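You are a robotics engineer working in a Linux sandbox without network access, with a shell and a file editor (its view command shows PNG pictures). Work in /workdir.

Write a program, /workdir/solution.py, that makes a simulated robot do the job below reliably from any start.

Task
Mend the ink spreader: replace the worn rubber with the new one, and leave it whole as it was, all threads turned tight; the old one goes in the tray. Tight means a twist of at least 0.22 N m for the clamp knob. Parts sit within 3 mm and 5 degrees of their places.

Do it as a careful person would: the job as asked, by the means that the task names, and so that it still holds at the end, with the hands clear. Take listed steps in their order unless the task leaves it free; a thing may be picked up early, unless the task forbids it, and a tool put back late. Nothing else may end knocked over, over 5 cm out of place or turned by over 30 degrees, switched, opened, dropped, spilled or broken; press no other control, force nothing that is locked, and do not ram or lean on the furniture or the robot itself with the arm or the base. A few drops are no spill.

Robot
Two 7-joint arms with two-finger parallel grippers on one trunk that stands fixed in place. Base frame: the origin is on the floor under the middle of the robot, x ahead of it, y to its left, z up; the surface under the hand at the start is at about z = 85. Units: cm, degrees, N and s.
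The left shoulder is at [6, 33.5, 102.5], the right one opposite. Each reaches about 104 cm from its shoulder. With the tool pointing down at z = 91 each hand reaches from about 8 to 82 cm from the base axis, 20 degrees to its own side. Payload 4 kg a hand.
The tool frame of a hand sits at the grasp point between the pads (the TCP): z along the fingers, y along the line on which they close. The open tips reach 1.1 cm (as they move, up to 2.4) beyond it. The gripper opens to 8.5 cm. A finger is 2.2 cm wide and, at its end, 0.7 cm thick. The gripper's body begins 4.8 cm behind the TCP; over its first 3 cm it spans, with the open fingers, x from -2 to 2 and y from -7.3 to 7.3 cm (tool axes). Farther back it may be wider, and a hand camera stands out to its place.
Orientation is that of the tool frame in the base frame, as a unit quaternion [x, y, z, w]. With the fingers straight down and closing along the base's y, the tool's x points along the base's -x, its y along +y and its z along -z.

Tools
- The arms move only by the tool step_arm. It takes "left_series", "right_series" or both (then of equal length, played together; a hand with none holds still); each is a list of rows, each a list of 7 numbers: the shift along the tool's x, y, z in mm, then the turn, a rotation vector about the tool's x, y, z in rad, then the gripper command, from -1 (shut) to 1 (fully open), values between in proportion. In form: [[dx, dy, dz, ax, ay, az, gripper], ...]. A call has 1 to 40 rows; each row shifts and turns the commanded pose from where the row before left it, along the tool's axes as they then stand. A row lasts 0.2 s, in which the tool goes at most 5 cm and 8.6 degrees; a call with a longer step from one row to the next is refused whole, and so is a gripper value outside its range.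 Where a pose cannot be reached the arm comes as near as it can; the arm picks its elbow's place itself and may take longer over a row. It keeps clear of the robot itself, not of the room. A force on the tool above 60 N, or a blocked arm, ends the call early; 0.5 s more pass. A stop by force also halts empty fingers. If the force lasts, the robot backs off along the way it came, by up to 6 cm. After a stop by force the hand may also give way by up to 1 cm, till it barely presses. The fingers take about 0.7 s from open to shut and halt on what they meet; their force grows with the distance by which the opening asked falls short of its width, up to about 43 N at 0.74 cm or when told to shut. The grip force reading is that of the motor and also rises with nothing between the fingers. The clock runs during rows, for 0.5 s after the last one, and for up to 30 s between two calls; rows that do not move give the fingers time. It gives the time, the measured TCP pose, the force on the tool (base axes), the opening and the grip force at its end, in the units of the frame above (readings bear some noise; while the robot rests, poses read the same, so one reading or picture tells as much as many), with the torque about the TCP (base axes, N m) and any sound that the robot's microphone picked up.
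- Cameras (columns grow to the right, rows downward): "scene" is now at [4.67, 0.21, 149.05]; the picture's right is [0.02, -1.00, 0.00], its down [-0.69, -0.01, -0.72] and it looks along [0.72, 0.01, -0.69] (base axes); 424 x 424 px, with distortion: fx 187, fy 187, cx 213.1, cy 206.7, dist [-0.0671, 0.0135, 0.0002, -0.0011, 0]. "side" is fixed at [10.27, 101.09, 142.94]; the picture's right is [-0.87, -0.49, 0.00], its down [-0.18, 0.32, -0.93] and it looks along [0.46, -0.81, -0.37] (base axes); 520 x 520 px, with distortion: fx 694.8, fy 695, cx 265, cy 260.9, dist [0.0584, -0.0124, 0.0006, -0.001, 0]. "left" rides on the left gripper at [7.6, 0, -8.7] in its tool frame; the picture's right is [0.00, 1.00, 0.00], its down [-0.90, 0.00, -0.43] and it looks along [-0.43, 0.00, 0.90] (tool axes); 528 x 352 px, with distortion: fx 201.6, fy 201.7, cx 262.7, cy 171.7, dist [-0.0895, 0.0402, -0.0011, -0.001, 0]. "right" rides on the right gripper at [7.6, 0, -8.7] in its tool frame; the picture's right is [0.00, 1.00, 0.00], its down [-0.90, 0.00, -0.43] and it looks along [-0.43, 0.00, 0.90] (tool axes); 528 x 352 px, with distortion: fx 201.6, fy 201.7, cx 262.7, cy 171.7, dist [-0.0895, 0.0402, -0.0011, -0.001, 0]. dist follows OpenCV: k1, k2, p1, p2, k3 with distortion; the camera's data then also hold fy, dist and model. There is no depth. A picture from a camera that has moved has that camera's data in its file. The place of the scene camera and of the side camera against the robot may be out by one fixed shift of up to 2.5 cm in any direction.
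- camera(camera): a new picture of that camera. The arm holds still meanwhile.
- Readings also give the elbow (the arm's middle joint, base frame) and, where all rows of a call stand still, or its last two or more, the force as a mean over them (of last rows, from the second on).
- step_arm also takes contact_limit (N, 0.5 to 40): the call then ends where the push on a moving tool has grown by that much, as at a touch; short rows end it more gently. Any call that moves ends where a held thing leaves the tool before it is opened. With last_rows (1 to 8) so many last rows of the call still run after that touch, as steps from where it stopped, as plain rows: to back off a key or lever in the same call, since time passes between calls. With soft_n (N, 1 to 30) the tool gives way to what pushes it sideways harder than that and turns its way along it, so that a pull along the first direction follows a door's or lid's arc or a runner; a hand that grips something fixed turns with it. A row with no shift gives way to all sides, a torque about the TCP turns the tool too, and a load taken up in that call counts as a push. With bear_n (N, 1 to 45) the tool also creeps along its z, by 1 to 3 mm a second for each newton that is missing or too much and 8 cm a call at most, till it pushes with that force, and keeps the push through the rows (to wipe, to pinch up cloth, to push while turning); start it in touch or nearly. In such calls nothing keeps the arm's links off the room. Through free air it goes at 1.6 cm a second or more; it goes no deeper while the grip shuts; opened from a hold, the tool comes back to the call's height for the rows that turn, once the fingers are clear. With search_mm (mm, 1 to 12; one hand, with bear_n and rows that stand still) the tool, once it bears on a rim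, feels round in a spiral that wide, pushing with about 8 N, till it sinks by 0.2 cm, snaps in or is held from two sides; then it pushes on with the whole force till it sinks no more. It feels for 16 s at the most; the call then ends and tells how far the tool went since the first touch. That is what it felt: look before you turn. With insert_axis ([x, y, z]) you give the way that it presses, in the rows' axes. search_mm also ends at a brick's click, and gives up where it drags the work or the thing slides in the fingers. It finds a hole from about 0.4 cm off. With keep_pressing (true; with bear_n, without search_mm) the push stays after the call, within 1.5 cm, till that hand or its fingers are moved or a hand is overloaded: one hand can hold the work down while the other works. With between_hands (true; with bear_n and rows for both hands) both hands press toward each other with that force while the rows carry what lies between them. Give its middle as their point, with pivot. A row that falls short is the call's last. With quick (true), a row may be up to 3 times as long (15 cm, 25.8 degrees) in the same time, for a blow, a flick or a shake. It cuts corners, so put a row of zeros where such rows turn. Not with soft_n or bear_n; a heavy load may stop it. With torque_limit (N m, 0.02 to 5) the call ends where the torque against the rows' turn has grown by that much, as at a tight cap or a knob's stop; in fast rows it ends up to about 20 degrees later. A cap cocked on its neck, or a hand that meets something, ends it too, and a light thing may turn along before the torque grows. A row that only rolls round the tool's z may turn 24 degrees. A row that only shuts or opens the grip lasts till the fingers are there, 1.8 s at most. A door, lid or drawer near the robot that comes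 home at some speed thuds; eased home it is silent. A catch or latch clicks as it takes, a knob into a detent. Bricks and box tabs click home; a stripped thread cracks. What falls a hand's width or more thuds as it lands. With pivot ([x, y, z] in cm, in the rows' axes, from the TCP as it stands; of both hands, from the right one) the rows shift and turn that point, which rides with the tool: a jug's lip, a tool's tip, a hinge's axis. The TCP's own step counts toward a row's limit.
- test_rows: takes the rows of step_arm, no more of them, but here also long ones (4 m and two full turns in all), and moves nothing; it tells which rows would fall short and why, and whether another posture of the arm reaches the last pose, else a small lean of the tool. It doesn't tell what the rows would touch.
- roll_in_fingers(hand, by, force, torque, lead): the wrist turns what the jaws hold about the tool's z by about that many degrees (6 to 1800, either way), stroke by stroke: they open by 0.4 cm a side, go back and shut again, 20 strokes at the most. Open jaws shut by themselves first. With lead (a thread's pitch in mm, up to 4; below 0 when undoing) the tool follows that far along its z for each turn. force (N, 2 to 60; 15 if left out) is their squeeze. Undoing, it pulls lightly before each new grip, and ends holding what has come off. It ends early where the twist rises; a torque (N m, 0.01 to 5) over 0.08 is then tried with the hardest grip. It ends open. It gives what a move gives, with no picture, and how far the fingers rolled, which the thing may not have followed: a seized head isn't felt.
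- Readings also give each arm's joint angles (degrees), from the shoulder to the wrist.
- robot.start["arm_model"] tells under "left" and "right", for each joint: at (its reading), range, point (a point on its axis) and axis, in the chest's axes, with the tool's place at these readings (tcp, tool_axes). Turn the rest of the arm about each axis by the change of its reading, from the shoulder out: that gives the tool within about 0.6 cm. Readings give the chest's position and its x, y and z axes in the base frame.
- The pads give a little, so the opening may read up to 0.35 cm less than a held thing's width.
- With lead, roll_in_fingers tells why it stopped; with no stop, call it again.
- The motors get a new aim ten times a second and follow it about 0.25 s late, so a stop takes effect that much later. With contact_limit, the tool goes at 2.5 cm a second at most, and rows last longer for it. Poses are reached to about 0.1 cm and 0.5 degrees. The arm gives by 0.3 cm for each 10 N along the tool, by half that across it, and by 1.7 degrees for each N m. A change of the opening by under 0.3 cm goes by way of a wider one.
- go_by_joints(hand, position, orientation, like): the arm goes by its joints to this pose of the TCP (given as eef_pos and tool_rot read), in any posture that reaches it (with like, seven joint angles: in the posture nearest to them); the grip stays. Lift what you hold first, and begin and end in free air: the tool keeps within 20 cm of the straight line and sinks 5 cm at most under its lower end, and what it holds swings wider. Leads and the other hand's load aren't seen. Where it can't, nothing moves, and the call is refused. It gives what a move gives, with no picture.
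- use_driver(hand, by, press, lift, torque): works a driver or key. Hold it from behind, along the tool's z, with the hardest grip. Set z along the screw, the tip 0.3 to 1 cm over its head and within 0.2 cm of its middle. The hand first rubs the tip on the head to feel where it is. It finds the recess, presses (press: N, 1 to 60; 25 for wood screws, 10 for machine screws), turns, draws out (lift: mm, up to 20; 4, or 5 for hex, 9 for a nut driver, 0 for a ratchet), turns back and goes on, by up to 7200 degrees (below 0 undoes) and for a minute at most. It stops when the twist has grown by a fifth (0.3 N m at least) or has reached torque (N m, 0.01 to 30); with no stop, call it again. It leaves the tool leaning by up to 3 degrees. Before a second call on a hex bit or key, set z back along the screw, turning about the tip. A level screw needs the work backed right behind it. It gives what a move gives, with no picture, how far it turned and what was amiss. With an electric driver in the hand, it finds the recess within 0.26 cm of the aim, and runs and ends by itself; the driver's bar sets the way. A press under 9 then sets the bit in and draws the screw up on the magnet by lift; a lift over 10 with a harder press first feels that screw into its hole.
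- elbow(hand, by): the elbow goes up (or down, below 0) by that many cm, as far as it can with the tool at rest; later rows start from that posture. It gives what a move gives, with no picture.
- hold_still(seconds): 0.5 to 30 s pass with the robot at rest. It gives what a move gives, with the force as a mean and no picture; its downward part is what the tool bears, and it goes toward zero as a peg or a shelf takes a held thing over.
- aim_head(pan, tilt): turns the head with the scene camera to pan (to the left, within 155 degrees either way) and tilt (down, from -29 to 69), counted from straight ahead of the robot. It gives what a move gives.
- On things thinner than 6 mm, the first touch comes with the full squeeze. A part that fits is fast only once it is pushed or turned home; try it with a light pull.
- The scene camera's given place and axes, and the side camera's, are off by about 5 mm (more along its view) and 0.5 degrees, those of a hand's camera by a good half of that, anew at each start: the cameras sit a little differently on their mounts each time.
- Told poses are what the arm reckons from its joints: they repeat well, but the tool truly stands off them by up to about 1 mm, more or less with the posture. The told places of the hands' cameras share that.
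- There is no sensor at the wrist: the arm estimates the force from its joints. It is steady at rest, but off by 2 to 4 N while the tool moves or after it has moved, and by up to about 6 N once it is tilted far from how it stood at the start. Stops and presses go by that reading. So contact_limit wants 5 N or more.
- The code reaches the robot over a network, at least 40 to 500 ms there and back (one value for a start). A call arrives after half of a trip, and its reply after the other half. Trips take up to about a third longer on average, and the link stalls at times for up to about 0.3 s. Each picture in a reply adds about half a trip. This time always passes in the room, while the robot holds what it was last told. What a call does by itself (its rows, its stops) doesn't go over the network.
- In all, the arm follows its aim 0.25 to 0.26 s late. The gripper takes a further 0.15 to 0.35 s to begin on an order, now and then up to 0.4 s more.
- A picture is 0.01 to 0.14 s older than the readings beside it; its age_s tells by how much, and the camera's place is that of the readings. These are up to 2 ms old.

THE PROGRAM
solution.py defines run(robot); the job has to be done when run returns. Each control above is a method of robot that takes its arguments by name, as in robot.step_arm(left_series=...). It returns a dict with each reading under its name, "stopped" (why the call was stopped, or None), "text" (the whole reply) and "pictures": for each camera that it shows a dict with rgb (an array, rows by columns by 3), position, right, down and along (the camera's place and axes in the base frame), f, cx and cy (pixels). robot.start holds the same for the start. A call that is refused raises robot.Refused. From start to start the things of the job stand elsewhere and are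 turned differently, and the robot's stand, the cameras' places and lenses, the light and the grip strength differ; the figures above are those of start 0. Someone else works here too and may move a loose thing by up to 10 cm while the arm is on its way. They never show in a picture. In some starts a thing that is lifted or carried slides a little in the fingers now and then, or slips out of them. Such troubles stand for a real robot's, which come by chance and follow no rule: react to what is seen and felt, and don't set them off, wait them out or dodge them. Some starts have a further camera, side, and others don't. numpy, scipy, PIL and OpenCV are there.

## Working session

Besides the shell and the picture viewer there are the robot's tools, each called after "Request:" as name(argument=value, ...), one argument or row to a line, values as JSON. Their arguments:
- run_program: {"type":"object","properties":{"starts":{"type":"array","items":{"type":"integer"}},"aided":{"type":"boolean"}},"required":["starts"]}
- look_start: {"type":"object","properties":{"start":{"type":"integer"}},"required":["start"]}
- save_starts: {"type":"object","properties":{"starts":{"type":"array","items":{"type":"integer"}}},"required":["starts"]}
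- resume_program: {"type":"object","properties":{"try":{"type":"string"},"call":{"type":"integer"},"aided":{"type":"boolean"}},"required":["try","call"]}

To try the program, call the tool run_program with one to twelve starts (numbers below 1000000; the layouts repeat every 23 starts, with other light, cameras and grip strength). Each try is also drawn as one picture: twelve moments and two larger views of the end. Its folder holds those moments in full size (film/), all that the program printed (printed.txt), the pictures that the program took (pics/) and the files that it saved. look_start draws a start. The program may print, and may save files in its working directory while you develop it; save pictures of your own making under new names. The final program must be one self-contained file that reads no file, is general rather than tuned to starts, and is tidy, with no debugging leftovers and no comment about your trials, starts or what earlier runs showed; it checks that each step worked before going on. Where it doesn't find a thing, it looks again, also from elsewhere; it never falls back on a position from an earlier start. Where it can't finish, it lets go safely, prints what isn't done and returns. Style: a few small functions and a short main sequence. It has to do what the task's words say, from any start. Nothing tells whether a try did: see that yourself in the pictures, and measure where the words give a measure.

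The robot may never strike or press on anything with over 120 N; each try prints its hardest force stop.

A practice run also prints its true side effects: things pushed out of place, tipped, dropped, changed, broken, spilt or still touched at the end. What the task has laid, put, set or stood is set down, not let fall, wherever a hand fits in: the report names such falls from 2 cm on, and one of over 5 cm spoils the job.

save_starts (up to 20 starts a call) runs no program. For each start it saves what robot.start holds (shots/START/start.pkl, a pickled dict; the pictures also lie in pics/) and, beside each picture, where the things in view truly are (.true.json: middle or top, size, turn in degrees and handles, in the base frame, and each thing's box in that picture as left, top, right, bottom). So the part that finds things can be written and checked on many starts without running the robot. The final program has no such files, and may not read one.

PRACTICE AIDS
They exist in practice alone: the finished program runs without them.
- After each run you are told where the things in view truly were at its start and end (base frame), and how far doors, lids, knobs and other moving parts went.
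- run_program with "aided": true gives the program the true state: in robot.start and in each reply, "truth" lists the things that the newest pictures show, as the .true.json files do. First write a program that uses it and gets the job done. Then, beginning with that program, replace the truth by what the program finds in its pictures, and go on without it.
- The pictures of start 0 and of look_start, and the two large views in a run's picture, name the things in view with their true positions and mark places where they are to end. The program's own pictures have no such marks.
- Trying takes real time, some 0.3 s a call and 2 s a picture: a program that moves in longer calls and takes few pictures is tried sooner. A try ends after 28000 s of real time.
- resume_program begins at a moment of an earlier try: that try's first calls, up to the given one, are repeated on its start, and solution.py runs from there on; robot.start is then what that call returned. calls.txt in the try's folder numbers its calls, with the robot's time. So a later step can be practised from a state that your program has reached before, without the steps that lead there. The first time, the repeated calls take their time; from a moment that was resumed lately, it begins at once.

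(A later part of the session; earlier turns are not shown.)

```bash
cd /workdir; wc -l dev/sol.py; cat dev/sol.py | sed -n 1,420p
```

```text
927 dev/sol.py
"""Mend the ink spreader: knob off, bar off, worn rubber into the tray, new rubber on, bar on, knob tight.

Lengths are in cm, angles in degrees, and poses are 4 x 4 matrices in the base frame. A part's own frame lies in the
middle of its top face, with y along its length and x across it, toward the spreader's handle.
"""
from collections import namedtuple
from dataclasses import dataclass
from itertools import product

import cv2
import numpy as np
from scipy.spatial.transform import Rotation


class Mishap(Exception):
    """A step went wrong and may be tried again."""


# ---------------------------------------------------------------- poses

def pose(position=(0, 0, 0), rotvec=(0, 0, 0)):
    T = np.eye(4)
    T[:3, :3], T[:3, 3] = Rotation.from_rotvec(rotvec, degrees=True).as_matrix(), position
    return T


def level(position, yaw=0):
    return pose(position, (0, 0, yaw))


def downward(position, azimuth, lean=0):
    """A tool pose with the fingers down, the camera toward azimuth, and the fingers leaning toward the camera."""
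    return level(position, azimuth) @ pose(rotvec=(180, 0, 0)) @ pose(rotvec=(0, lean, 0))


def nudged(T, by):
    return T @ pose(by[:3], by[3:])


def change(A, B):
    """The shift and the turn, in A's frame, that lead from A to B."""
    T = np.linalg.inv(A) @ B
    return np.r_[T[:3, 3], Rotation.from_matrix(T[:3, :3]).as_rotvec(degrees=True)]


def at_height(T, z):
    return pose((0, 0, z - T[2, 3])) @ T


def apply(T, points):
    return points @ T[:3, :3].T + T[:3, 3]


def wrap(angle, period=360):
    return (angle + period / 2) % period - period / 2


def yaw_of(T):
    return np.degrees(np.arctan2(-T[0, 1], T[1, 1]))


def tilt_of(T):
    return np.degrees(np.arccos(min(T[2, 2], 1)))


def roll_of(T):
    return np.degrees(np.arctan2(T[2, 0], T[2, 2]))


def apart(A, B):
    return np.linalg.norm(A[:2, 3] - B[:2, 3])


def tip_reach(opening):
    """How far the fingertips stand out beyond the TCP."""
    return np.sqrt(5.715 ** 2 - (opening / 2 - 0.55) ** 2) - 3.26


# ---------------------------------------------------------------- parts
# An outline is a list of edge points: x, y, z, the outward normal's x and y, and how much lower the visible edge
# lies where that side faces the camera.

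def line(a, b, normal, drop, gap):
    count = int(np.linalg.norm(np.subtract(b, a)) / gap)
    return [[*p, 0, *normal, drop] for p in np.linspace(a, b, count + 2)[1:-1]]


def rectangle(width, length, drop, corner=0.0):
    x, y = width / 2, length / 2
    sides = [line((s * x, corner - y), (s * x, y - corner), (s, 0), drop, 0.4) for s in (-1, 1)]
    ends = [line((corner - x, s * y), (x - corner, s * y), (0, s), drop, 0.25) for s in (-1, 1)]
    return np.vstack(sides + ends)


def strip(width, height, holes_x):
    ring = [(np.cos(a), np.sin(a)) for a in np.radians(np.arange(0, 360, 30))]
    holes = [[holes_x + 0.35 * c, y + 0.35 * s, 0, -c, -s, 0] for y in (-7, 0, 7) for c, s in ring]
    return np.vstack([rectangle(width, 20, height), holes])


def star():
    a = np.radians(np.arange(0, 360, 5))
    points = (1.68 + 0.17 * np.cos(6 * a))[:, None] * np.c_[np.sin(a), np.cos(a)]
    dx, dy = (np.roll(points, -1, 0) - np.roll(points, 1, 0)).T
    return np.c_[points, 0 * a, np.c_[-dy, dx] / np.hypot(dx, dy)[:, None], 0 * a + 1.3]


@dataclass(eq=False)
class Part:
    name: str
    outline: np.ndarray
    colour: tuple
    width: float
    length: float
    height: float
    grip_depth: float = 0.75
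    period: float = 180  # a turn that leaves its contour the same

    @property
    def contour(self):
        return self.outline[self.outline[:, 5] != 0]

    @property
    def fingers(self):
        """Points on the ends of the fingers, in the tool frame, when they are open to go down beside the part."""
        return np.array([[x, side * (self.width / 2 + out), tip_reach(self.width) - back]
                         for x in (-1.1, -0.4, 0.4, 1.1) for side in (-1, 1) for out, back in ((1, 0.25), (1.8, 0.9))])


KNOB = Part('clamp knob', star(), (80, 78, 78), 3.2, 3.2, 2.6, grip_depth=1.75, period=60)
BAR = Part('clamp bar', strip(2.6, 1.0, 0), (60, 115, 190), 2.6, 20, 1.0, grip_depth=0.85)
WORN = Part('worn rubber', strip(5, 0.9, 1.2), (135, 105, 88), 5, 20, 0.9)
NEW = Part('new rubber', strip(5, 0.9, 1.2), (250, 180, 90), 5, 20, 0.9)
PLATE = Part('holder', rectangle(6.2, 20, drop=0.01), (235, 235, 235), 6.2, 20, 0.8)
TRAY = Part('tray', rectangle(8.5, 22.6, drop=2.4, corner=0.8), (210, 70, 65), 8.5, 22.6, 2.4)
STRIPS = BAR, WORN, NEW

RUBBER_ON_PLATE = pose((-1.7, 0, NEW.height))
BAR_ON_RUBBER = pose((1.2, 0, BAR.height))
KNOB_ON_BAR = pose((0, 0, KNOB.height))
STUD = 2.6  # its height over the plate
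# The stud, the pins, the handle and the nest round the plate: the middle of each one's top, its width and length.
FITTINGS = [((-0.5, 0, STUD), 0.6, 0.6), ((-0.5, -7, 1.9), 0.6, 0.6), ((-0.5, 7, 1.9), 0.6, 0.6),
            ((5.6, 0, 1.6), 3.8, 20), ((2.2, -9.2, 0), 12.6, 3.8), ((2.2, 9.2, 0), 12.6, 3.8)]
PITCH = 0.1
TORQUE = 0.4  # N m; well over the 0.22 that count as tight, as the arm's reading is rough
TABLE = 85
NUDGES = [np.zeros(6)] + [np.array([0.17 * np.sin(a), 0.17 * np.cos(a), 0, 0, 0, 0])
                          for a in np.radians([0, 180, 60, 240, 120, 300])]


# ---------------------------------------------------------------- seeing

class View:
    """A picture of a hand's camera, with what the hand and its load hide in it."""

    def __init__(self, picture, tool, opening, mount, load=None):
        self.picture, self.tool, self.opening, self.load = picture, tool, opening, load
        self.rgb = cv2.GaussianBlur(picture['rgb'].astype(np.float32), (0, 0), 0.6)
        self.told = np.eye(4)
        self.told[:3] = np.transpose([picture[key] for key in ('right', 'down', 'along', 'position')])
        self.eye = nudged(self.told, mount)

    def project(self, points):
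        q = (points - self.eye[:3, 3]) @ self.eye[:3, :3]
        x, y = np.moveaxis(np.clip(q[..., :2] / np.maximum(q[..., 2:], 1e-3), -3, 3), -1, 0)
        k1, k2, p1, p2, k3 = self.picture['dist']
        r2 = x * x + y * y
        gain = 1 + r2 * (k1 + r2 * (k2 + r2 * k3))
        u = x * gain + 2 * p1 * x * y + p2 * (r2 + 2 * x * x)
        v = y * gain + 2 * p2 * x * y + p1 * (r2 + 2 * y * y)
        return np.stack([self.picture['f'] * u + self.picture['cx'], self.picture['fy'] * v + self.picture['cy']], -1)

    def sample(self, pixels):
        u, v = np.moveaxis(pixels.astype(np.float32), -1, 0)
        return cv2.remap(self.rgb, u, v, cv2.INTER_LINEAR, borderMode=cv2.BORDER_REPLICATE)

    def crossing(self, points, frame, axis, value):
        """Where the lines of sight cross a plane of a frame, and whether that is in front of the points."""
        eye, q = (apply(np.linalg.inv(frame), p) for p in (self.eye[:3, 3], points))
        share = (value - eye[axis]) / np.minimum(q[..., axis] - eye[axis], -1e-6)
        return np.moveaxis(eye + share[..., None] * (q - eye), -1, 0), share < 1.02

    def sees(self, points, part=None):
        pixels = self.project(points)
        seen = ((pixels > 4) & (pixels < np.array(self.rgb.shape[1::-1]) - 4)).all(-1)
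        gap, tips = self.opening / 2 - 0.15, tip_reach(self.opening)
        for depth in (1.9, 1.1, 0.0, -1.1):
            (_, y, z), ahead = self.crossing(points, self.tool, 0, depth)
            out = np.abs(y) - gap
            finger = (depth < 1.5) & (out < 1.7) & (z < tips + 0.2)
            links = z < tips - 2.8 - 0.6 * np.maximum(out - 2.5, 0)
            seen &= ~(ahead & ((out > 0) & (finger | links) | (z < -4.6)))
        if self.load and self.load[0] is not part:
            held, T = self.load
            for depth in (0, -held.height):
                (x, y, _), ahead = self.crossing(points, T, 2, depth)
                seen &= ~(ahead & (np.abs(x) < held.width / 2 + 0.3) & (np.abs(y) < held.length / 2 + 0.3))
        return seen


def likeness(rgb, colour):
    """From 0 to 1: how much pixels look like a colour, mainly by their hue."""
    total, wanted = rgb.sum(-1) + 1, sum(colour)
    hue = np.linalg.norm(rgb / total[..., None] - np.divide(colour, wanted), axis=-1)
    return np.exp(-(hue / 0.11) ** 2 - np.log(total / wanted) ** 2)


def shade(rgb, part):
    """What a part's edges are sought in: the colours, or for the tray, with its many inner edges, only the redness."""
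    return 300 * np.clip(1 - rgb[..., 1:2] / (rgb[..., :1] + 10), 0.25, 0.5) if part is TRAY else rgb


def colour_match(view, part, T):
    """How well the picture has the part's colour just inside its contour."""
    points = apply(T, part.contour[:, :3] - 0.3 * part.contour[:, [3, 4, 2]])
    seen = view.sees(points, part)
    return likeness(view.sample(view.project(points)[None])[0], part.colour)[seen].sum() / max(seen.sum(), 5)


Edges = namedtuple('Edges', 'points normals outward pixels found')


def find_edges(view, part, T, reach):
    """The outline points in sight, their normals in the picture, and the first edge met outward along each."""
    local, normal = part.outline[:, :3].copy(), part.outline[:, [3, 4, 2]]
    to_eye = apply(np.linalg.inv(T), view.eye[:3, 3]) - local
    facing = (normal * to_eye).sum(1) / np.linalg.norm(to_eye, axis=1)
    local[:, 2] -= (facing > 0.03) * part.outline[:, 5]
    blurred = (facing > 0.03) & (facing < 0.45) & (part in STRIPS) & (part.outline[:, 5] > 0)
    keep = ~blurred & view.sees(apply(T, local), part)
    local, normal = local[keep], normal[keep]
    if not keep.any():
        return Edges(local, normal, local[:, :2], local[:, :2], keep[keep])
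    pixels = view.project(apply(T, local))
    along = view.project(apply(T, local + 0.02 * np.cross([0, 0, 1], normal))) - pixels
    along /= np.linalg.norm(along, axis=1)[:, None] + 1e-9
    out = np.c_[-along[:, 1], along[:, 0]] * (-1 if part is TRAY else 1)  # the tray's rim is met from outside
    steps = np.arange(-reach - 1, reach + 1.01, 0.25)
    rays = pixels[:, None] + steps[:, None] * out[:, None]
    profile = shade(sum(view.sample(rays + side * along[:, None]) for side in (-0.8, 0, 0.8)) / 3, part)
    slope = np.linalg.norm(profile[:, 6:] - profile[:, :-6], axis=2)
    a, b, c = slope[:, :-2], slope[:, 1:-1], slope[:, 2:]
    peaks = (b >= a) & (b > c) & (b > 7) & (b > 0.45 * slope.max(1, keepdims=True))
    first = np.arange(len(local)), peaks.argmax(1)
    shift = steps[4:-4][first[1]] + 0.125 * (a - c)[first] / np.minimum((a - 2 * b + c)[first], -1e-6)
    return Edges(local, normal, out, pixels + shift[:, None] * out, peaks.any(1))


def misses(view, T, edges):
    return ((view.project(apply(T, edges.points)) - edges.pixels) * edges.outward).sum(1)[edges.found]


def solve(residuals, x, spread, scale):
    """Robust least squares, with a prior of the given spread round zero."""
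    prior = 1 / np.square(spread)
    for _ in range(3):
        r = residuals(x)
        J = np.transpose([(residuals(x + 1e-3 * e) - r) / 1e-3 for e in np.eye(len(x))])
        weighted = J.T / (1 + (r / scale) ** 2) ** 2
        x = x - np.linalg.solve(weighted @ J + np.diag(prior), weighted @ r + prior * x)
    return x


# How freely a fit may shift and turn a part along and about its own axes.
FLAT = (1, 1, 1e-3, 1e-3, 1e-3, 10)
SINKING = (1e-3, 1e-3, 1, 1e-3, 1e-3, 3)
SWINGING = (1, 1, 1, 5, 0.3, 10)
FREE = (1, 1, 1, 10, 20, 10)


def fit(views, part, guess, spread=FLAT):
    """The pose near a guess that best explains the part's edges, and the shares that agree across and along it."""
    def errors(x):
        return np.concatenate([misses(view, nudged(guess, x), found) for view, found in zip(views, edges)])

    x = np.zeros(6)
    for reach in (7, 5, 3, 2.5)[spread is not FREE:]:
        edges = [find_edges(view, part, nudged(guess, x), reach) for view in views]
        x = solve(errors, x, spread, reach / 2.5)
    normals, found = (np.concatenate([getattr(e, key) for e in edges]) for key in ('normals', 'found'))
    agreeing = (normals[found][np.abs(errors(x)) < 1.2, :2] ** 2).sum(0)
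    least = len(views) * (part.outline[:, 3:5] ** 2).sum(0) / 3
    return nudged(guess, x), agreeing / np.maximum((normals[:, :2] ** 2).sum(0), least)


def best_fit(views, part, guesses, spread=FLAT):
    """The best fit from any of the guesses, and a rating of its edges and colour from 0 to 1."""
    def rate(T, shares):
        return T, np.sqrt(shares.prod()) * min(1, 0.2 + 1.6 * np.mean([colour_match(v, part, T) for v in views]))

    return max((rate(*fit(views, part, guess, spread)) for guess in guesses), key=lambda rated: rated[1])


def evidence(view, part, points):
    """Maps over a grid of points: the edges there, by twice their direction, and the likeness to the part."""
    rgb, seen = view.sample(view.project(points)), view.sees(points, part)
    down, across = np.gradient(shade(rgb, part), axis=(0, 1))
    gradient = across + 1j * down
    edge = (gradient ** 2).sum(-1) / ((np.abs(gradient) ** 2).sum(-1) + 12 ** 2)
    return seen * np.array([edge.real, edge.imag, likeness(rgb, part.colour)])


def candidates(views, part, plane, radius, yaws, count, cell):
    """Scores and poses, in a plane and near its origin, at which the part's contour and colour match best."""
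    half = int((np.hypot(part.width, part.length) / 2 + 1) / cell)
    ticks = np.arange(-half - int(radius / cell), half + int(radius / cell) + 1) * cell
    grid = np.stack([*np.meshgrid(ticks, ticks), np.zeros((len(ticks),) * 2)], -1)
    maps = [cv2.GaussianBlur(np.float32(m), (0, 0), 0.8)
            for m in sum(evidence(view, part, apply(plane, grid)) for view in views)]

    def stamp(spots, values):
        kernel = np.zeros((2 * half + 1,) * 2, complex)
        np.add.at(kernel, tuple(np.int32(np.round([spots.imag / cell, spots.real / cell])) + half), values)
        return kernel / len(spots)

    scores = []
    for yaw in yaws:
        spots, normals = (part.contour[:, [0, 3]] + 1j * part.contour[:, [1, 4]]).T * np.exp(1j * np.radians(yaw))
        rim = stamp(spots, normals ** 2)
        kernels = rim.real, rim.imag, (stamp(spots - 0.3 * normals, 1) - stamp(spots + 0.6 * normals, 0.5)).real
        scores.append(sum(cv2.matchTemplate(m, np.float32(k), cv2.TM_CCORR) for m, k in zip(maps, kernels)))
    best, turns, grid = np.max(scores, 0), yaws[np.argmax(scores, 0)], grid[half:-half, half:-half]
    for _ in range(count):
        row, column = np.unravel_index(best.argmax(), best.shape)
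        yield best[row, column], plane @ level(grid[row, column], turns[row, column])
        cv2.circle(best, (int(column), int(row)), int(1.2 / cell), 0, -1)


def either_way(part, found):
    """The candidates' poses, for a rubber both ways round, as only its holes tell these apart."""
    return [T @ level((0, 0, 0), turn) for _, T in found for turn in ((0, 180) if part in (WORN, NEW) else (0,))]


def search(view, part, guess, radius, spread=FLAT):
    """The part's best pose within radius of a guess and in the same plane, and a rating."""
    yaws = np.arange(-part.period / 2, part.period / 2, 3 if part.length > 10 else 10)
    return best_fit([view], part, either_way(part, candidates([view], part, guess, radius, yaws, 6, 0.2)), spread)


def sweep(views, part, guess, heights):
    """The best pose near a guess of a strip that may lean on other things in any way, and a rating."""
    found = []
    for z, pitch, roll in product(heights, range(-18, 19, 6), range(-60, 61, 20)):
        plane = level((*guess[:2, 3], z), yaw_of(guess)) @ pose(rotvec=(pitch, 0, 0)) @ pose(rotvec=(0, roll, 0))
        found += candidates(views, part, plane, 4.5, np.arange(-15, 16, 3), 1, 0.3)
    return best_fit(views, part, either_way(part, sorted(found, key=lambda scored: -scored[0])[:25]), FREE)


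def follow(view, part, T):
    """The pose of a held part that was at T and may have slid or swung in the fingers."""
    if part is KNOB:
        seen, rating = best_fit([view], part, [T @ pose((0, 0, -sink)) for sink in (0, 0.4, 0.8)], SINKING)
    else:
        seen, rating = best_fit([view], part, [T], SWINGING)
        if rating < 0.8:
            guesses = [T @ pose((0, slide, -sink), (swing, 0, 0))
                       for slide, sink, swing in product((0, -0.5, 0.5), (0, 0.4), range(-20, 21, 4))]
            seen, rating = best_fit([view], part, guesses, SWINGING)
    return seen if rating > 0.5 else T


def calibrate(views, bar):
    """The camera's offset on its mount, the bar's pose and the worst view's error in pixels, from views of the bar."""
    def errors(x):
        for view in views:
            view.eye = nudged(view.told, x[:6])
        return [misses(view, nudged(bar, x[6:]), found) for view, found in zip(views, edges)]

    x = np.zeros(12)
    edges = [find_edges(view, BAR, search(view, BAR, bar, 1.5, SWINGING)[0], 2.5) for view in views]
    for scale in (10, 4, 2, 1.5, 1, 1):
        x = solve(lambda trial: np.concatenate(errors(trial)), x, (0.3,) * 6 + FLAT, scale)
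        worst = max(np.median(np.abs(e)) if len(e) > 20 else np.inf for e in errors(x))
        if scale <= 2:
            edges = [find_edges(view, BAR, nudged(bar, x[6:]), 2 + scale) for view in views]
    return x[:6], nudged(bar, x[6:]), worst


# ---------------------------------------------------------------- one hand

class Hand:
    REACH = 72.3  # from the shoulder to the wrist
    WRIST = 30.95  # from the wrist to the TCP

    def __init__(self, robot, name):
        self.robot, self.name, self.reply = robot, name, robot.start
        self.side = 1 if name == 'left' else -1
        self.shoulder = np.array([6, 33.5 * self.side, 102.5])
        self.home = 180 + 90 * self.side  # the azimuth for ordinary work, camera inward
        self.middle = 180 + 160 * self.side  # the azimuth halfway along the wrist's roll
        self.width, self.mount = 8.5, np.zeros(6)
        self.part = self.hold = None  # the load and its pose in the tool frame
        self.askew = False  # whether the load is held by an end or at a slant, good only for laying it down

    def reading(self, key):
        return self.reply[f'{self.name}_{key}']

    @property
    def tool(self):
        return pose(self.reading('eef_pos'), Rotation.from_quat(self.reading('tool_rot')).as_rotvec(degrees=True))

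    @property
    def load(self):
        return self.tool @ self.hold

    def azimuth(self, tool, offset=0):
        return self.middle + offset + wrap(yaw_of(tool) - 180 - self.middle - offset)

    def span(self, tool):
        return np.linalg.norm(tool[:3, 3] - self.WRIST * tool[:3, 2] - self.shoulder)

    def within_reach(self, tool):
        inward = (self.shoulder - tool[:3, 3]) * [1, 1, 0]
        for _ in range(100):
            if self.span(tool) > self.REACH + 0.5:
                tool = pose(0.3 * inward / np.linalg.norm(inward)) @ tool
        return tool

    def grips(self, part):
```

```bash
cd /workdir; cat dev/sol.py | sed -n 421,1100p
```

```text
        return 0.7 < self.reading('opening') < part.width + 0.7

    def play(self, steps, **options):
        """Run steps of shift (cm) and turn (degrees) in the tool frame, and notice a load that gets lost."""
        rows = [[*map(float, 10 * s[:3]), *map(float, np.radians(s[3:])), self.width / 4.25 - 1] for s in steps]
        for first in range(0, len(rows), 40):
            self.reply = self.robot.step_arm(**{f'{self.name}_series': rows[first:first + 40]}, **options)
            if self.part and not self.grips(self.part):
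                raise Mishap(f'the {self.part.name} slipped out of the fingers')
            if self.reply['stopped']:
                break

    def move(self, goal, step=3.0, **options):
        """Go straight to a tool pose, rolling the way that the wrist allows."""
        ends = []
        for T, offset in ((self.tool, -self.side * self.reading('joint angles')[6]), (goal, 0)):
            azimuth = self.azimuth(T, offset)
            ends.append(np.r_[T[:3, 3], azimuth, change(downward(T[:3, 3], azimuth), T)[3:]])
        way = ends[1] - ends[0]
        count = int(max(np.linalg.norm(way[:3]) / step, (abs(way[3]) + np.linalg.norm(way[4:])) / 8)) + 1
        path = [downward(s[:3], s[3]) @ pose(rotvec=s[4:]) for s in np.linspace(*ends, count + 1)]
        self.play([change(a, b) for a, b in zip(path, path[1:])], **options)

    def reach(self, goal, tolerance=0.1, step=2.5):
        for _ in range(3):
            self.move(goal, step)
            error = change(self.tool, goal)
            if np.linalg.norm(error[:3]) < tolerance and np.linalg.norm(error[3:]) < 8 * tolerance:
                break

    def lower(self, goal, slack, step=0.25):
        """Go down to a tool pose gently; tells how far above it the hand was stopped. Beyond slack it tries twice."""
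        for _ in range(2):
            self.move(goal, step, contact_limit=6)
            short = self.tool[2, 3] - goal[2, 3]
            if short < slack:
                break
        return short

    def rise(self, z, step=1.0):
        if self.tool[2, 3] < z - 0.2:
            self.move(at_height(self.tool, z), step)

    def open_to(self, width):
        self.width, self.part = width, None
        self.play([np.zeros(6)])

    def roll(self, way, torque):
        """Screw the knob down (1) or up (-1) for a while; tells why the hand stopped."""
        self.reply = self.robot.roll_in_fingers(hand=self.name, by=1800 * way, lead=10 * PITCH * way, force=30,
                                                torque=torque)
        self.width = min(self.reading('opening'), 8.5)
        return self.reply['stopped'] or ''

    def look(self):
        """Take a picture, and from it bring the load's pose in the fingers up to date."""
        picture = self.robot.camera(camera=self.name)['pictures'][self.name]
        view = View(picture, self.tool, self.reading('opening'), self.mount)
        if self.part and not self.askew:
            self.hold = np.linalg.inv(self.tool) @ follow(view, self.part, self.load)
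        view.load = self.part and (self.part, self.load)
        return view

    def bring(self, goal):
        """Take the load to a pose, allowing for any slide in the fingers; gives the picture taken there."""
        for _ in range(3):
            self.reach(goal @ np.linalg.inv(self.hold), step=2.0)
            before, view = self.hold, self.look()
            if np.abs(change(before, self.hold) / [1, 1, 1, 8, 8, 8]).max() < 0.3:
                break
        return view

    def set_down(self, goal):
        """Lower the load onto a pose; tells how far above it it came to rest."""
        return self.lower(pose((0, 0, -0.5)) @ goal @ np.linalg.inv(self.hold), 0.85) - 0.5

    def feel_top(self, T):
        """The true height of a top face thought to be at T, by a touch with the fingertips."""
        self.width = 1.0
        tool = downward(T[:3, 3] + [0, 0, tip_reach(self.width)], self.home)
        self.reach(pose((0, 0, 2)) @ tool, tolerance=0.3)
        self.lower(pose((0, 0, -1.5)) @ tool, 0)
        return self.tool[2, 3] - tip_reach(self.width)


# ---------------------------------------------------------------- both hands and what they know of the bench

class Bench:
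    def __init__(self, robot):
        self.robot, self.hands = robot, (Hand(robot, 'left'), Hand(robot, 'right'))
        self.at = {}  # where each part was last seen
        self.board = TABLE + 1.2  # height of the board's top
        self.bumps = []  # boxes round the places where the part now wanted could not be gripped

    @property
    def holder(self):
        return next((hand for hand in self.hands if hand.part), None)

    @property
    def cruise(self):
        """The TCP height at which empty hands travel and look."""
        return self.board + 9.3

    def aloft(self, part, T):
        """A pose of the part above T, just high enough to pass over the stud."""
        return level((*T[:2, 3], self.board + PLATE.height + STUD + 1 + part.height), yaw_of(T))

    def use(self, hand):
        for other in self.hands:
            if other is not hand:
                self.park(other)
        return hand

    def travel(self, hand, goal):
        hand.rise(self.cruise)
        hand.width = 8.5
        hand.reach(hand.within_reach(goal), tolerance=1, step=3.5)

    def park(self, hand):
        rest = downward((42, 36 * hand.side, TABLE + 22), hand.home)
        if apart(hand.tool, rest) > 2:
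            self.travel(hand, rest)

    def plan(self, part, poses, hands=None):
        """The hand, and its tool pose in the part's frame, that reach the part at all these poses most easily."""
        def strain(option):
            hand, grasp, lean = option
            tools = [at_height(T, self.aloft(part, T)[2, 3]) @ grasp for T in poses]
            return 0.01 * abs(lean) + sum(
                max(hand.span(T) - hand.REACH, 0) + 0.002 * hand.span(T) + 0.001 * abs(hand.azimuth(T) - hand.home)
                + 10 * (abs(hand.azimuth(T) - hand.middle) > 160) for T in tools)

        tips = pose((0, 0, -tip_reach(part.width)))
        options = [(hand, downward((0, 0, abs(np.radians(lean)) - part.grip_depth), turn, lean) @ tips, lean)
                   for hand in hands or self.hands for turn in np.arange(90, 450, part.period)
                   for lean in ((0,) if part is KNOB else range(-16, 17, 4))]
        return min(options, key=strain)[:2]

    def room(self, part, points):
        """How far, seen from above, points keep from the other things that reach up to them."""
        boxes = [(T, other.width, other.length) for other, T in self.at.items() if other is not part]
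        boxes += [(self.at[PLATE] @ pose(top), width, length) for top, width, length in FITTINGS]
        gaps = []
        for T, width, length in boxes + self.bumps:
            x, y, z = apply(np.linalg.inv(T), points).T
            gaps += list(np.maximum(np.abs(x) - width / 2, np.abs(y) - length / 2)[z < 0])
        return min(gaps, default=np.inf)

    def shun(self, hand):
        """Count the place of the fingers as taken, so that the next grasp is tried elsewhere."""
        self.bumps.append((hand.tool @ pose(rotvec=(180, 0, 0)), 1.0, 12))

    def with_room(self, hand, part, grasp):
        """A variant of a grasp for which the fingers have room: the part's pose as it will count in the hand, the
        tool's pose in that frame, and how far the part's upper edge stands over its lower one."""
        def variant(turn, shift, follow_roll):
            slant = roll - np.clip(roll, -follow_roll, follow_roll)
            rise = part.width * abs(np.sin(np.radians(slant)))
            frame = T @ pose((0, 0, -part.height / 2), (0, slant, 0)) @ pose((0, 0, (part.height - rise) / 2))
            return frame, level((0, shift, 0), turn) @ grasp, rise

        def merit(option):
            tool = option[0] @ option[1]
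            return min(self.room(part, apply(tool, part.fingers)), 0.35) - max(hand.span(tool) - hand.REACH - 1, 0)

        T, roll = self.at[part], roll_of(self.at[part])
        ways = product((0, 60, -60), [0], [0]) if part is KNOB else product([0], (0, 3.5, -3.5, 6, -6, 8.5, -8.5), (6, 16))
        return max((variant(*way) for way in ways), key=merit)

    def leads(self, part):
        """Places to look for a part: where it was last seen, then whatever is like it in views of the whole bench."""
        if part in self.at:
            yield self.at[part]
        side = np.sign(self.at[part][1, 3]) if part in self.at else 1 if part is TRAY else -1
        for x, y in ((54, 8), (54, -8), (54, 28), (54, -28), (44, 18), (44, -18)):
            hand = self.use(self.hands[0 if y * side > 0 else 1])
            self.travel(hand, downward((x, y * side, self.board + 15), 180, -20))
            T, rating = search(hand.look(), part, level((x + 10, y * side, self.board + 2.2)), 35, SWINGING)
            if rating > 0.3:
                yield T

    def view_from(self, hand, tool):
        self.travel(self.use(hand), tool)
        return hand.look()

    def inspect(self, part, guess, hand):
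        """A part's pose and a rating, from a look from above; if it doesn't lie as guessed, from both sides too."""
        flat = level(guess[:3, 3], yaw_of(guess))
        hand, grasp = self.plan(part, [flat], hand and [hand])
        tool = at_height(flat @ grasp, max(self.cruise, guess[2, 3] + 7) + 3 * (part is TRAY))
        views = [self.view_from(hand, tool)]
        results = [search(views[0], part, guess, 12)]
        if results[0][1] < 0.72:
            heights = self.board + np.arange(-0.2, 5)
            results += [search(views[0], part, at_height(flat, z), 12, SWINGING) for z in heights]
        T, rating = max(results, key=lambda rated: rated[1])
        if part in STRIPS and PLATE in self.at and (rating < 0.72 or tilt_of(T) > 3 and len(results) > 1):
            for turn in (-75, 75):
                views.append(self.view_from(hand, downward(tool[:3, 3] + [0, 0, 1], hand.azimuth(tool) + turn)))
            T, rating = max(best_fit(views, part, [T], FREE), sweep(views, part, flat, heights[1:]), key=lambda r: r[1])
        return T if tilt_of(T) > 3 else level(T[:3, 3], yaw_of(T)), rating

    def locate(self, part, hand=None):
        """Find a part and measure its pose from close above it."""
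        twin = self.at.get({WORN: NEW, NEW: WORN}.get(part))
        for guess in self.leads(part):
            for _ in range(3):
                T, rating = self.inspect(part, guess, hand)
                if rating < 0.5 or (twin is not None and apart(T, twin) < 2):
                    break
                if apart(T, guess) < 1.5:
                    self.at[part] = T
                    return T
                guess = T
        raise Mishap(f'the {part.name} is nowhere to be seen')

    def straddle(self, part, goals=()):
        """Bring open fingers down on both sides of a part, with a hand that can take it on to the goals."""
        T = self.locate(part, self.plan(part, [self.at[part], *goals])[0])
        hand, grasp = self.plan(part, [T, *goals])
        frame, grasp, rise = self.with_room(hand, part, grasp)
        above = pose((0, 0, part.grip_depth + 0.5 + rise))
        hand.askew = tilt_of(T) > 3 or abs(grasp[1, 3]) > 2
        self.use(hand).width = part.width + 1.3
        hand.reach(at_height(frame @ above @ grasp, max(self.cruise, hand.tool[2, 3] - 3)), tolerance=0.5)
        hand.lower(frame @ above @ grasp, 0.4, step=0.5)
        seen, shares = fit([hand.look()], part, T)
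        if shares[0] < (0.25 if hand.askew else 0.45) or apart(seen, T) > 0.5:
            raise Mishap(f'the {part.name} is no longer where it was seen')
        self.at[part], frame = seen, seen @ np.linalg.inv(T) @ frame
        hand.reach(frame @ above @ grasp)
        if hand.lower(frame @ grasp, 0.35) > 0.45 + 0.15 * (tilt_of(T) > 3):
            self.shun(hand)
            raise Mishap(f'the fingers met something beside the {part.name}')
        hand.hold = np.linalg.inv(hand.tool) @ frame
        hand.hold[1, 3] = 0
        return hand

    def fetch(self, part, goals=()):
        """Pick a part up, unless it is in a hand already, and lift it to carrying height."""
        hand = self.holder
        if hand is None:
            hand = self.straddle(part, goals)
            hand.open_to(0)
            if not hand.grips(part):
                self.shun(hand)
                raise Mishap(f'the fingers did not close on the {part.name}')
            hand.part, hand.askew = part, hand.askew or hand.reading('opening') < part.width - 0.45
        self.bumps.clear()
        hand.move(self.aloft(part, hand.load) @ np.linalg.inv(hand.hold), step=0.5)
        hand.look()
        return hand

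    def release(self, hand, place, gap=1.0):
        self.at[hand.part] = place
        hand.open_to(hand.part.width + gap)
        hand.rise(self.cruise)

    def tidy_hands(self):
        """After a mishap: note where a lost part fell, and lift empty fingers out of the way."""
        for hand in self.hands:
            if hand.part and not hand.grips(hand.part):
                self.at[hand.part] = level((*hand.load[:2, 3], self.board + hand.part.height), yaw_of(hand.load))
                hand.part = None
            elif not hand.part and hand.width == 0:
                hand.open_to(min(hand.reading('opening') + 1.3, 8.5))
            if not hand.part:
                hand.rise(self.cruise)


# ---------------------------------------------------------------- the steps

def survey(bench):
    """Find the things, feel the spreader's height, and calibrate both hand cameras on the clamp bar."""
    bench.locate(TRAY)
    bench.locate(NEW)
    bar = bench.locate(BAR)
    hand = bench.use(bench.plan(KNOB, [bar])[0])
    height = hand.feel_top(bar @ KNOB_ON_BAR) - KNOB.height
    if abs(height - bar[2, 3]) > 1.2:
        raise Mishap('the clamp knob was not felt on the bar')
    bar = level((*bar[:2, 3], height), yaw_of(bar))
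    bench.board = height - BAR.height - WORN.height - PLATE.height
    for looker in sorted(bench.hands, key=lambda other: other is not hand):
        views = []
        for turn, lean, rise in ((-90, 0, 1), (90, 0, 1), (0, 30, 0), (0, 0, 0)):
            place = (*bar[:2, 3], bench.cruise + rise)
            bench.travel(bench.use(looker), downward(place, looker.home + turn * looker.side, lean))
            views.append(looker.look())
        mount, bar, error = calibrate(views, bar)
        if error > 0.8:
            raise Mishap(f'the {looker.name} camera could not be calibrated')
        looker.mount = mount
    ways = [bar @ level((0, 0, 0), turn) for turn in (0, 180)]
    bench.at[BAR] = bar = max(ways, key=lambda T: colour_match(views[-1], PLATE, T @ pose((1.8, 0, -1.9))))
    bench.at[KNOB] = bar @ KNOB_ON_BAR
    bench.at[WORN] = bar @ np.linalg.inv(BAR_ON_RUBBER)
    bench.at[PLATE] = bench.at[WORN] @ np.linalg.inv(RUBBER_ON_PLATE)
    bench.at[NEW] = at_height(bench.at[NEW], bench.at[WORN][2, 3])


def undo_knob(bench):
    """Unscrew the knob, if it is on the stud, and keep it in the hand."""
    if bench.holder or apart(bench.locate(KNOB), bench.at[BAR]) > 1:
        return
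    hand = bench.straddle(KNOB)
    for _ in range(6):
        stop = hand.roll(-1, torque=0.8)
        bench.at[KNOB] = hand.load
        if 'come off' in stop and hand.grips(KNOB):
            hand.part, hand.width = KNOB, 0
            return
        if stop:
            break
    raise Mishap('the clamp knob does not come off')


def lay_aside(bench, part):
    """Set a part down on the board beside the holder, clear of the other things."""
    def merit(T):
        overreach = max(hand.span(bench.aloft(part, T) @ np.linalg.inv(hand.hold)) - hand.REACH, 0)
        return min(bench.room(part, apply(at_height(T, bench.board), part.contour[:, :3])), 2) - overreach

    hand = bench.fetch(part)
    yaw = yaw_of(hand.load) + hand.home - hand.azimuth(hand.tool)
    yaw += 0 if part is KNOB else wrap(yaw_of(bench.at[PLATE]) - yaw, 180)
    side = hand.side if part is KNOB else -hand.side
    spots = [(-9, y * side) for y in ((17, -17, 0) if part is KNOB else (14, -14))] + [(-0.5, 24), (-0.5, -24)]
    goal = max((level(apply(bench.at[PLATE], np.array([x, y, part.height - PLATE.height])), yaw) for x, y in spots),
               key=merit)
    hand.bring(bench.aloft(part, goal))
    on_edge = hand.reading('opening') < 0.75 * part.width
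    hand.set_down(goal @ pose(rotvec=(0, -30 * on_edge * np.sign(goal[0, 0]), 0)) @ pose((0, 0, -0.5 * hand.askew)))
    bench.release(hand, goal)


def fetch_squarely(bench, part, goal):
    """A strip that could only be had by an end or at a slant is first laid flat where there is room."""
    for _ in range(3):
        hand = bench.fetch(part, [goal(bench.at[part])])
        if not hand.askew:
            return hand
        lay_aside(bench, part)
    raise Mishap(f'the {part.name} could not be gripped squarely')


def scrap_worn_rubber(bench):
    """The fingers can't open deep in the tray, so they hold the rubber by its upper edge and let go just inside."""
    def inside(T):
        return (np.abs(change(bench.at[TRAY], T)[:2]) < 2.5).all() and T[2, 3] < bench.at[TRAY][2, 3] - 0.3

    def aligned(tray, T):
        return level(tray[:3, 3], yaw_of(T) + wrap(yaw_of(tray) - yaw_of(T), 180))

    if not bench.holder and inside(bench.locate(WORN)):
        return
    hand = fetch_squarely(bench, WORN, lambda T: aligned(bench.at[TRAY], T))
    for back, along in ((7.5, 2), (7.5, 9), (7.5, -5), (14, 2)):
        toward_camera = hand.tool[:3, 0] * [1, 1, 0]
        beside = pose(along * toward_camera - [back, 0, 0]) @ bench.aloft(WORN, aligned(bench.at[TRAY], hand.load))
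        tray, rating = search(hand.bring(beside), TRAY, at_height(bench.at[TRAY], bench.board + TRAY.height), 12)
        if rating > 0.55:
            break
    else:
        raise Mishap('the tray is not to be seen')
    bench.at[TRAY], goal = tray, aligned(tray, hand.load)
    seen, shares = fit([hand.bring(bench.aloft(WORN, goal))], TRAY, tray)
    if shares[0] < 0.3 or apart(seen, tray) > 0.6:
        raise Mishap('the tray is no longer where it was seen')
    tool = goal @ np.linalg.inv(hand.hold)
    tips = tool[2, 3] + tip_reach(WORN.width) * tool[2, 2] - abs(tool[2, 0])
    if hand.lower(pose((0, 0, tray[2, 3] - 0.65 - tips)) @ tool, 0.3) > 0.3:
        raise Mishap('the worn rubber met the rim of the tray')
    bench.release(hand, at_height(goal, bench.board + 0.4 + WORN.height), gap=0.6)
    if not inside(bench.locate(WORN, hand)):
        raise Mishap('the worn rubber does not lie in the tray')


def seat(bench, part, base, place):
    """Put a strip over the stud and the pins, feeling round for them if it doesn't go down at once."""
    def goal_from(T):
        goal = bench.at[base] @ place
        return goal @ level((0, 0, 0), 180 * round((yaw_of(T) - yaw_of(goal)) / 180) if part is BAR else 0)

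    if not bench.holder and apart(bench.at[part], bench.at[base]) > 15:
        bench.locate(base, bench.plan(part, [bench.at[part], goal_from(bench.at[part])])[0])
    hand = fetch_squarely(bench, part, goal_from)
    goal = goal_from(hand.load)
    for nudge in NUDGES:
        aim = nudged(goal, nudge)
        seen, shares = fit([hand.bring(bench.aloft(part, aim))], base, bench.at[base])
        if shares[0] < 0.3 or apart(seen, bench.at[base]) > 0.8:
            break
        hand.reach(bench.aloft(part, aim) @ np.linalg.inv(hand.hold), tolerance=0.07)
        if hand.set_down(aim) < 0.7:
            bench.release(hand, goal)
            found = bench.locate(part, hand)
            if np.abs(change(goal_from(found), found) / [0.4, 0.4, 0.4, 3, 3, 3]).max() > 1:
                raise Mishap(f'the {part.name} does not lie in its place')
            return
    lay_aside(bench, part)
    raise Mishap(f'the {part.name} did not go over the pins')


def catches(hand):
    """Press the knob on the stud, give it half a turn and try it with a light pull; undo the turn if it is loose."""
    def half_turn(way):
        axis = -way * hand.hold[:3, 2]
        hand.play([np.r_[PITCH / 2 * axis, 180 * axis] / 22] * 22, pivot=hand.hold[:3, 3].tolist())

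    hand.move(pose((0, 0, -0.15)) @ hand.tool)
    half_turn(1)
    pressed = hand.tool
    hand.move(pose((0, 0, 0.6)) @ pressed, step=0.15)
    if hand.tool[2, 3] - pressed[2, 3] > 0.28:
        half_turn(-1)
        return False
    hand.move(pose((0, 0, -0.45)) @ hand.tool, step=0.15)
    return True


def start_knob(bench):
    hand = bench.fetch(KNOB)
    top = bench.board + PLATE.height + STUD + KNOB.height - 0.05
    yaw = yaw_of(hand.load) + hand.middle + 90 - hand.azimuth(hand.tool)
    for nudge in NUDGES:
        view = hand.bring(bench.aloft(KNOB, level(bench.at[BAR][:3, 3], yaw)))
        bar, shares = fit([view], BAR, bench.at[BAR])
        if shares.mean() < 0.35 or apart(bar, bench.at[BAR]) > 0.8:
            break
        aim = nudged(level((*(bar if shares.min() > 0.6 else bench.at[BAR])[:2, 3], top), yaw), nudge)
        hand.reach(bench.aloft(KNOB, aim) @ np.linalg.inv(hand.hold), tolerance=0.07)
        if not 0.3 < hand.lower(pose((0, 0, -1)) @ aim @ np.linalg.inv(hand.hold), 0, step=0.2) < 2:
            break
        hand.hold = np.linalg.inv(hand.tool) @ at_height(hand.load, top)
        if catches(hand):
            return bench.release(hand, hand.load, gap=1.3)
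    lay_aside(bench, KNOB)
    bench.locate(BAR, hand)
    raise Mishap('the clamp knob did not catch its thread')


def tighten_knob(bench):
    """Turn the knob home; it is tight when a fresh grip hardly turns it any more and it has run down to the bar."""
    hand = bench.straddle(KNOB)
    for _ in range(7):
        stop = hand.roll(1, TORQUE)
        bench.at[KNOB] = hand.load
        if 'twist' in stop and hand.reply['fingers rolled'] < 45:
            break
    else:
        raise Mishap('the clamp knob does not get tight')
    hand.rise(bench.cruise)
    home = bench.at[BAR] @ KNOB_ON_BAR
    if abs(hand.feel_top(home) - home[2, 3]) > 0.4:
        raise Mishap('the clamp knob does not sit on the bar')


def take_knob_off(bench):
    undo_knob(bench)
    lay_aside(bench, KNOB)


def put_knob_on(bench):
    undo_knob(bench)
    start_knob(bench)
    tighten_knob(bench)


STEPS = (
    ('find the parts', survey),
    ('take the clamp knob off', take_knob_off),
    ('take the clamp bar off', lambda bench: lay_aside(bench, BAR)),
    ('put the worn rubber in the tray', scrap_worn_rubber),
    ('fit the new rubber', lambda bench: seat(bench, NEW, PLATE, RUBBER_ON_PLATE)),
    ('fit the clamp bar', lambda bench: seat(bench, BAR, NEW, BAR_ON_RUBBER)),
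    ('screw the clamp knob on tight', put_knob_on),
)


def persist(bench, step, tries=7):
    for _ in range(tries):
        try:
            step(bench)
            return True
        except (Mishap, bench.robot.Refused) as mishap:
            print(f'Trouble: {mishap}.')
            bench.tidy_hands()
    return False


def let_go(bench):
    if bench.holder:
        lay_aside(bench, bench.holder.part)
    for hand in bench.hands:
        bench.park(hand)


def run(robot):
    bench = Bench(robot)
    for done, (_, step) in enumerate(STEPS):
        if not persist(bench, step):
            print('Not done:', '; '.join(name for name, _ in STEPS[done:]) + '.')
            break
    else:
        print('The spreader is mended.')
    persist(bench, let_go)
```

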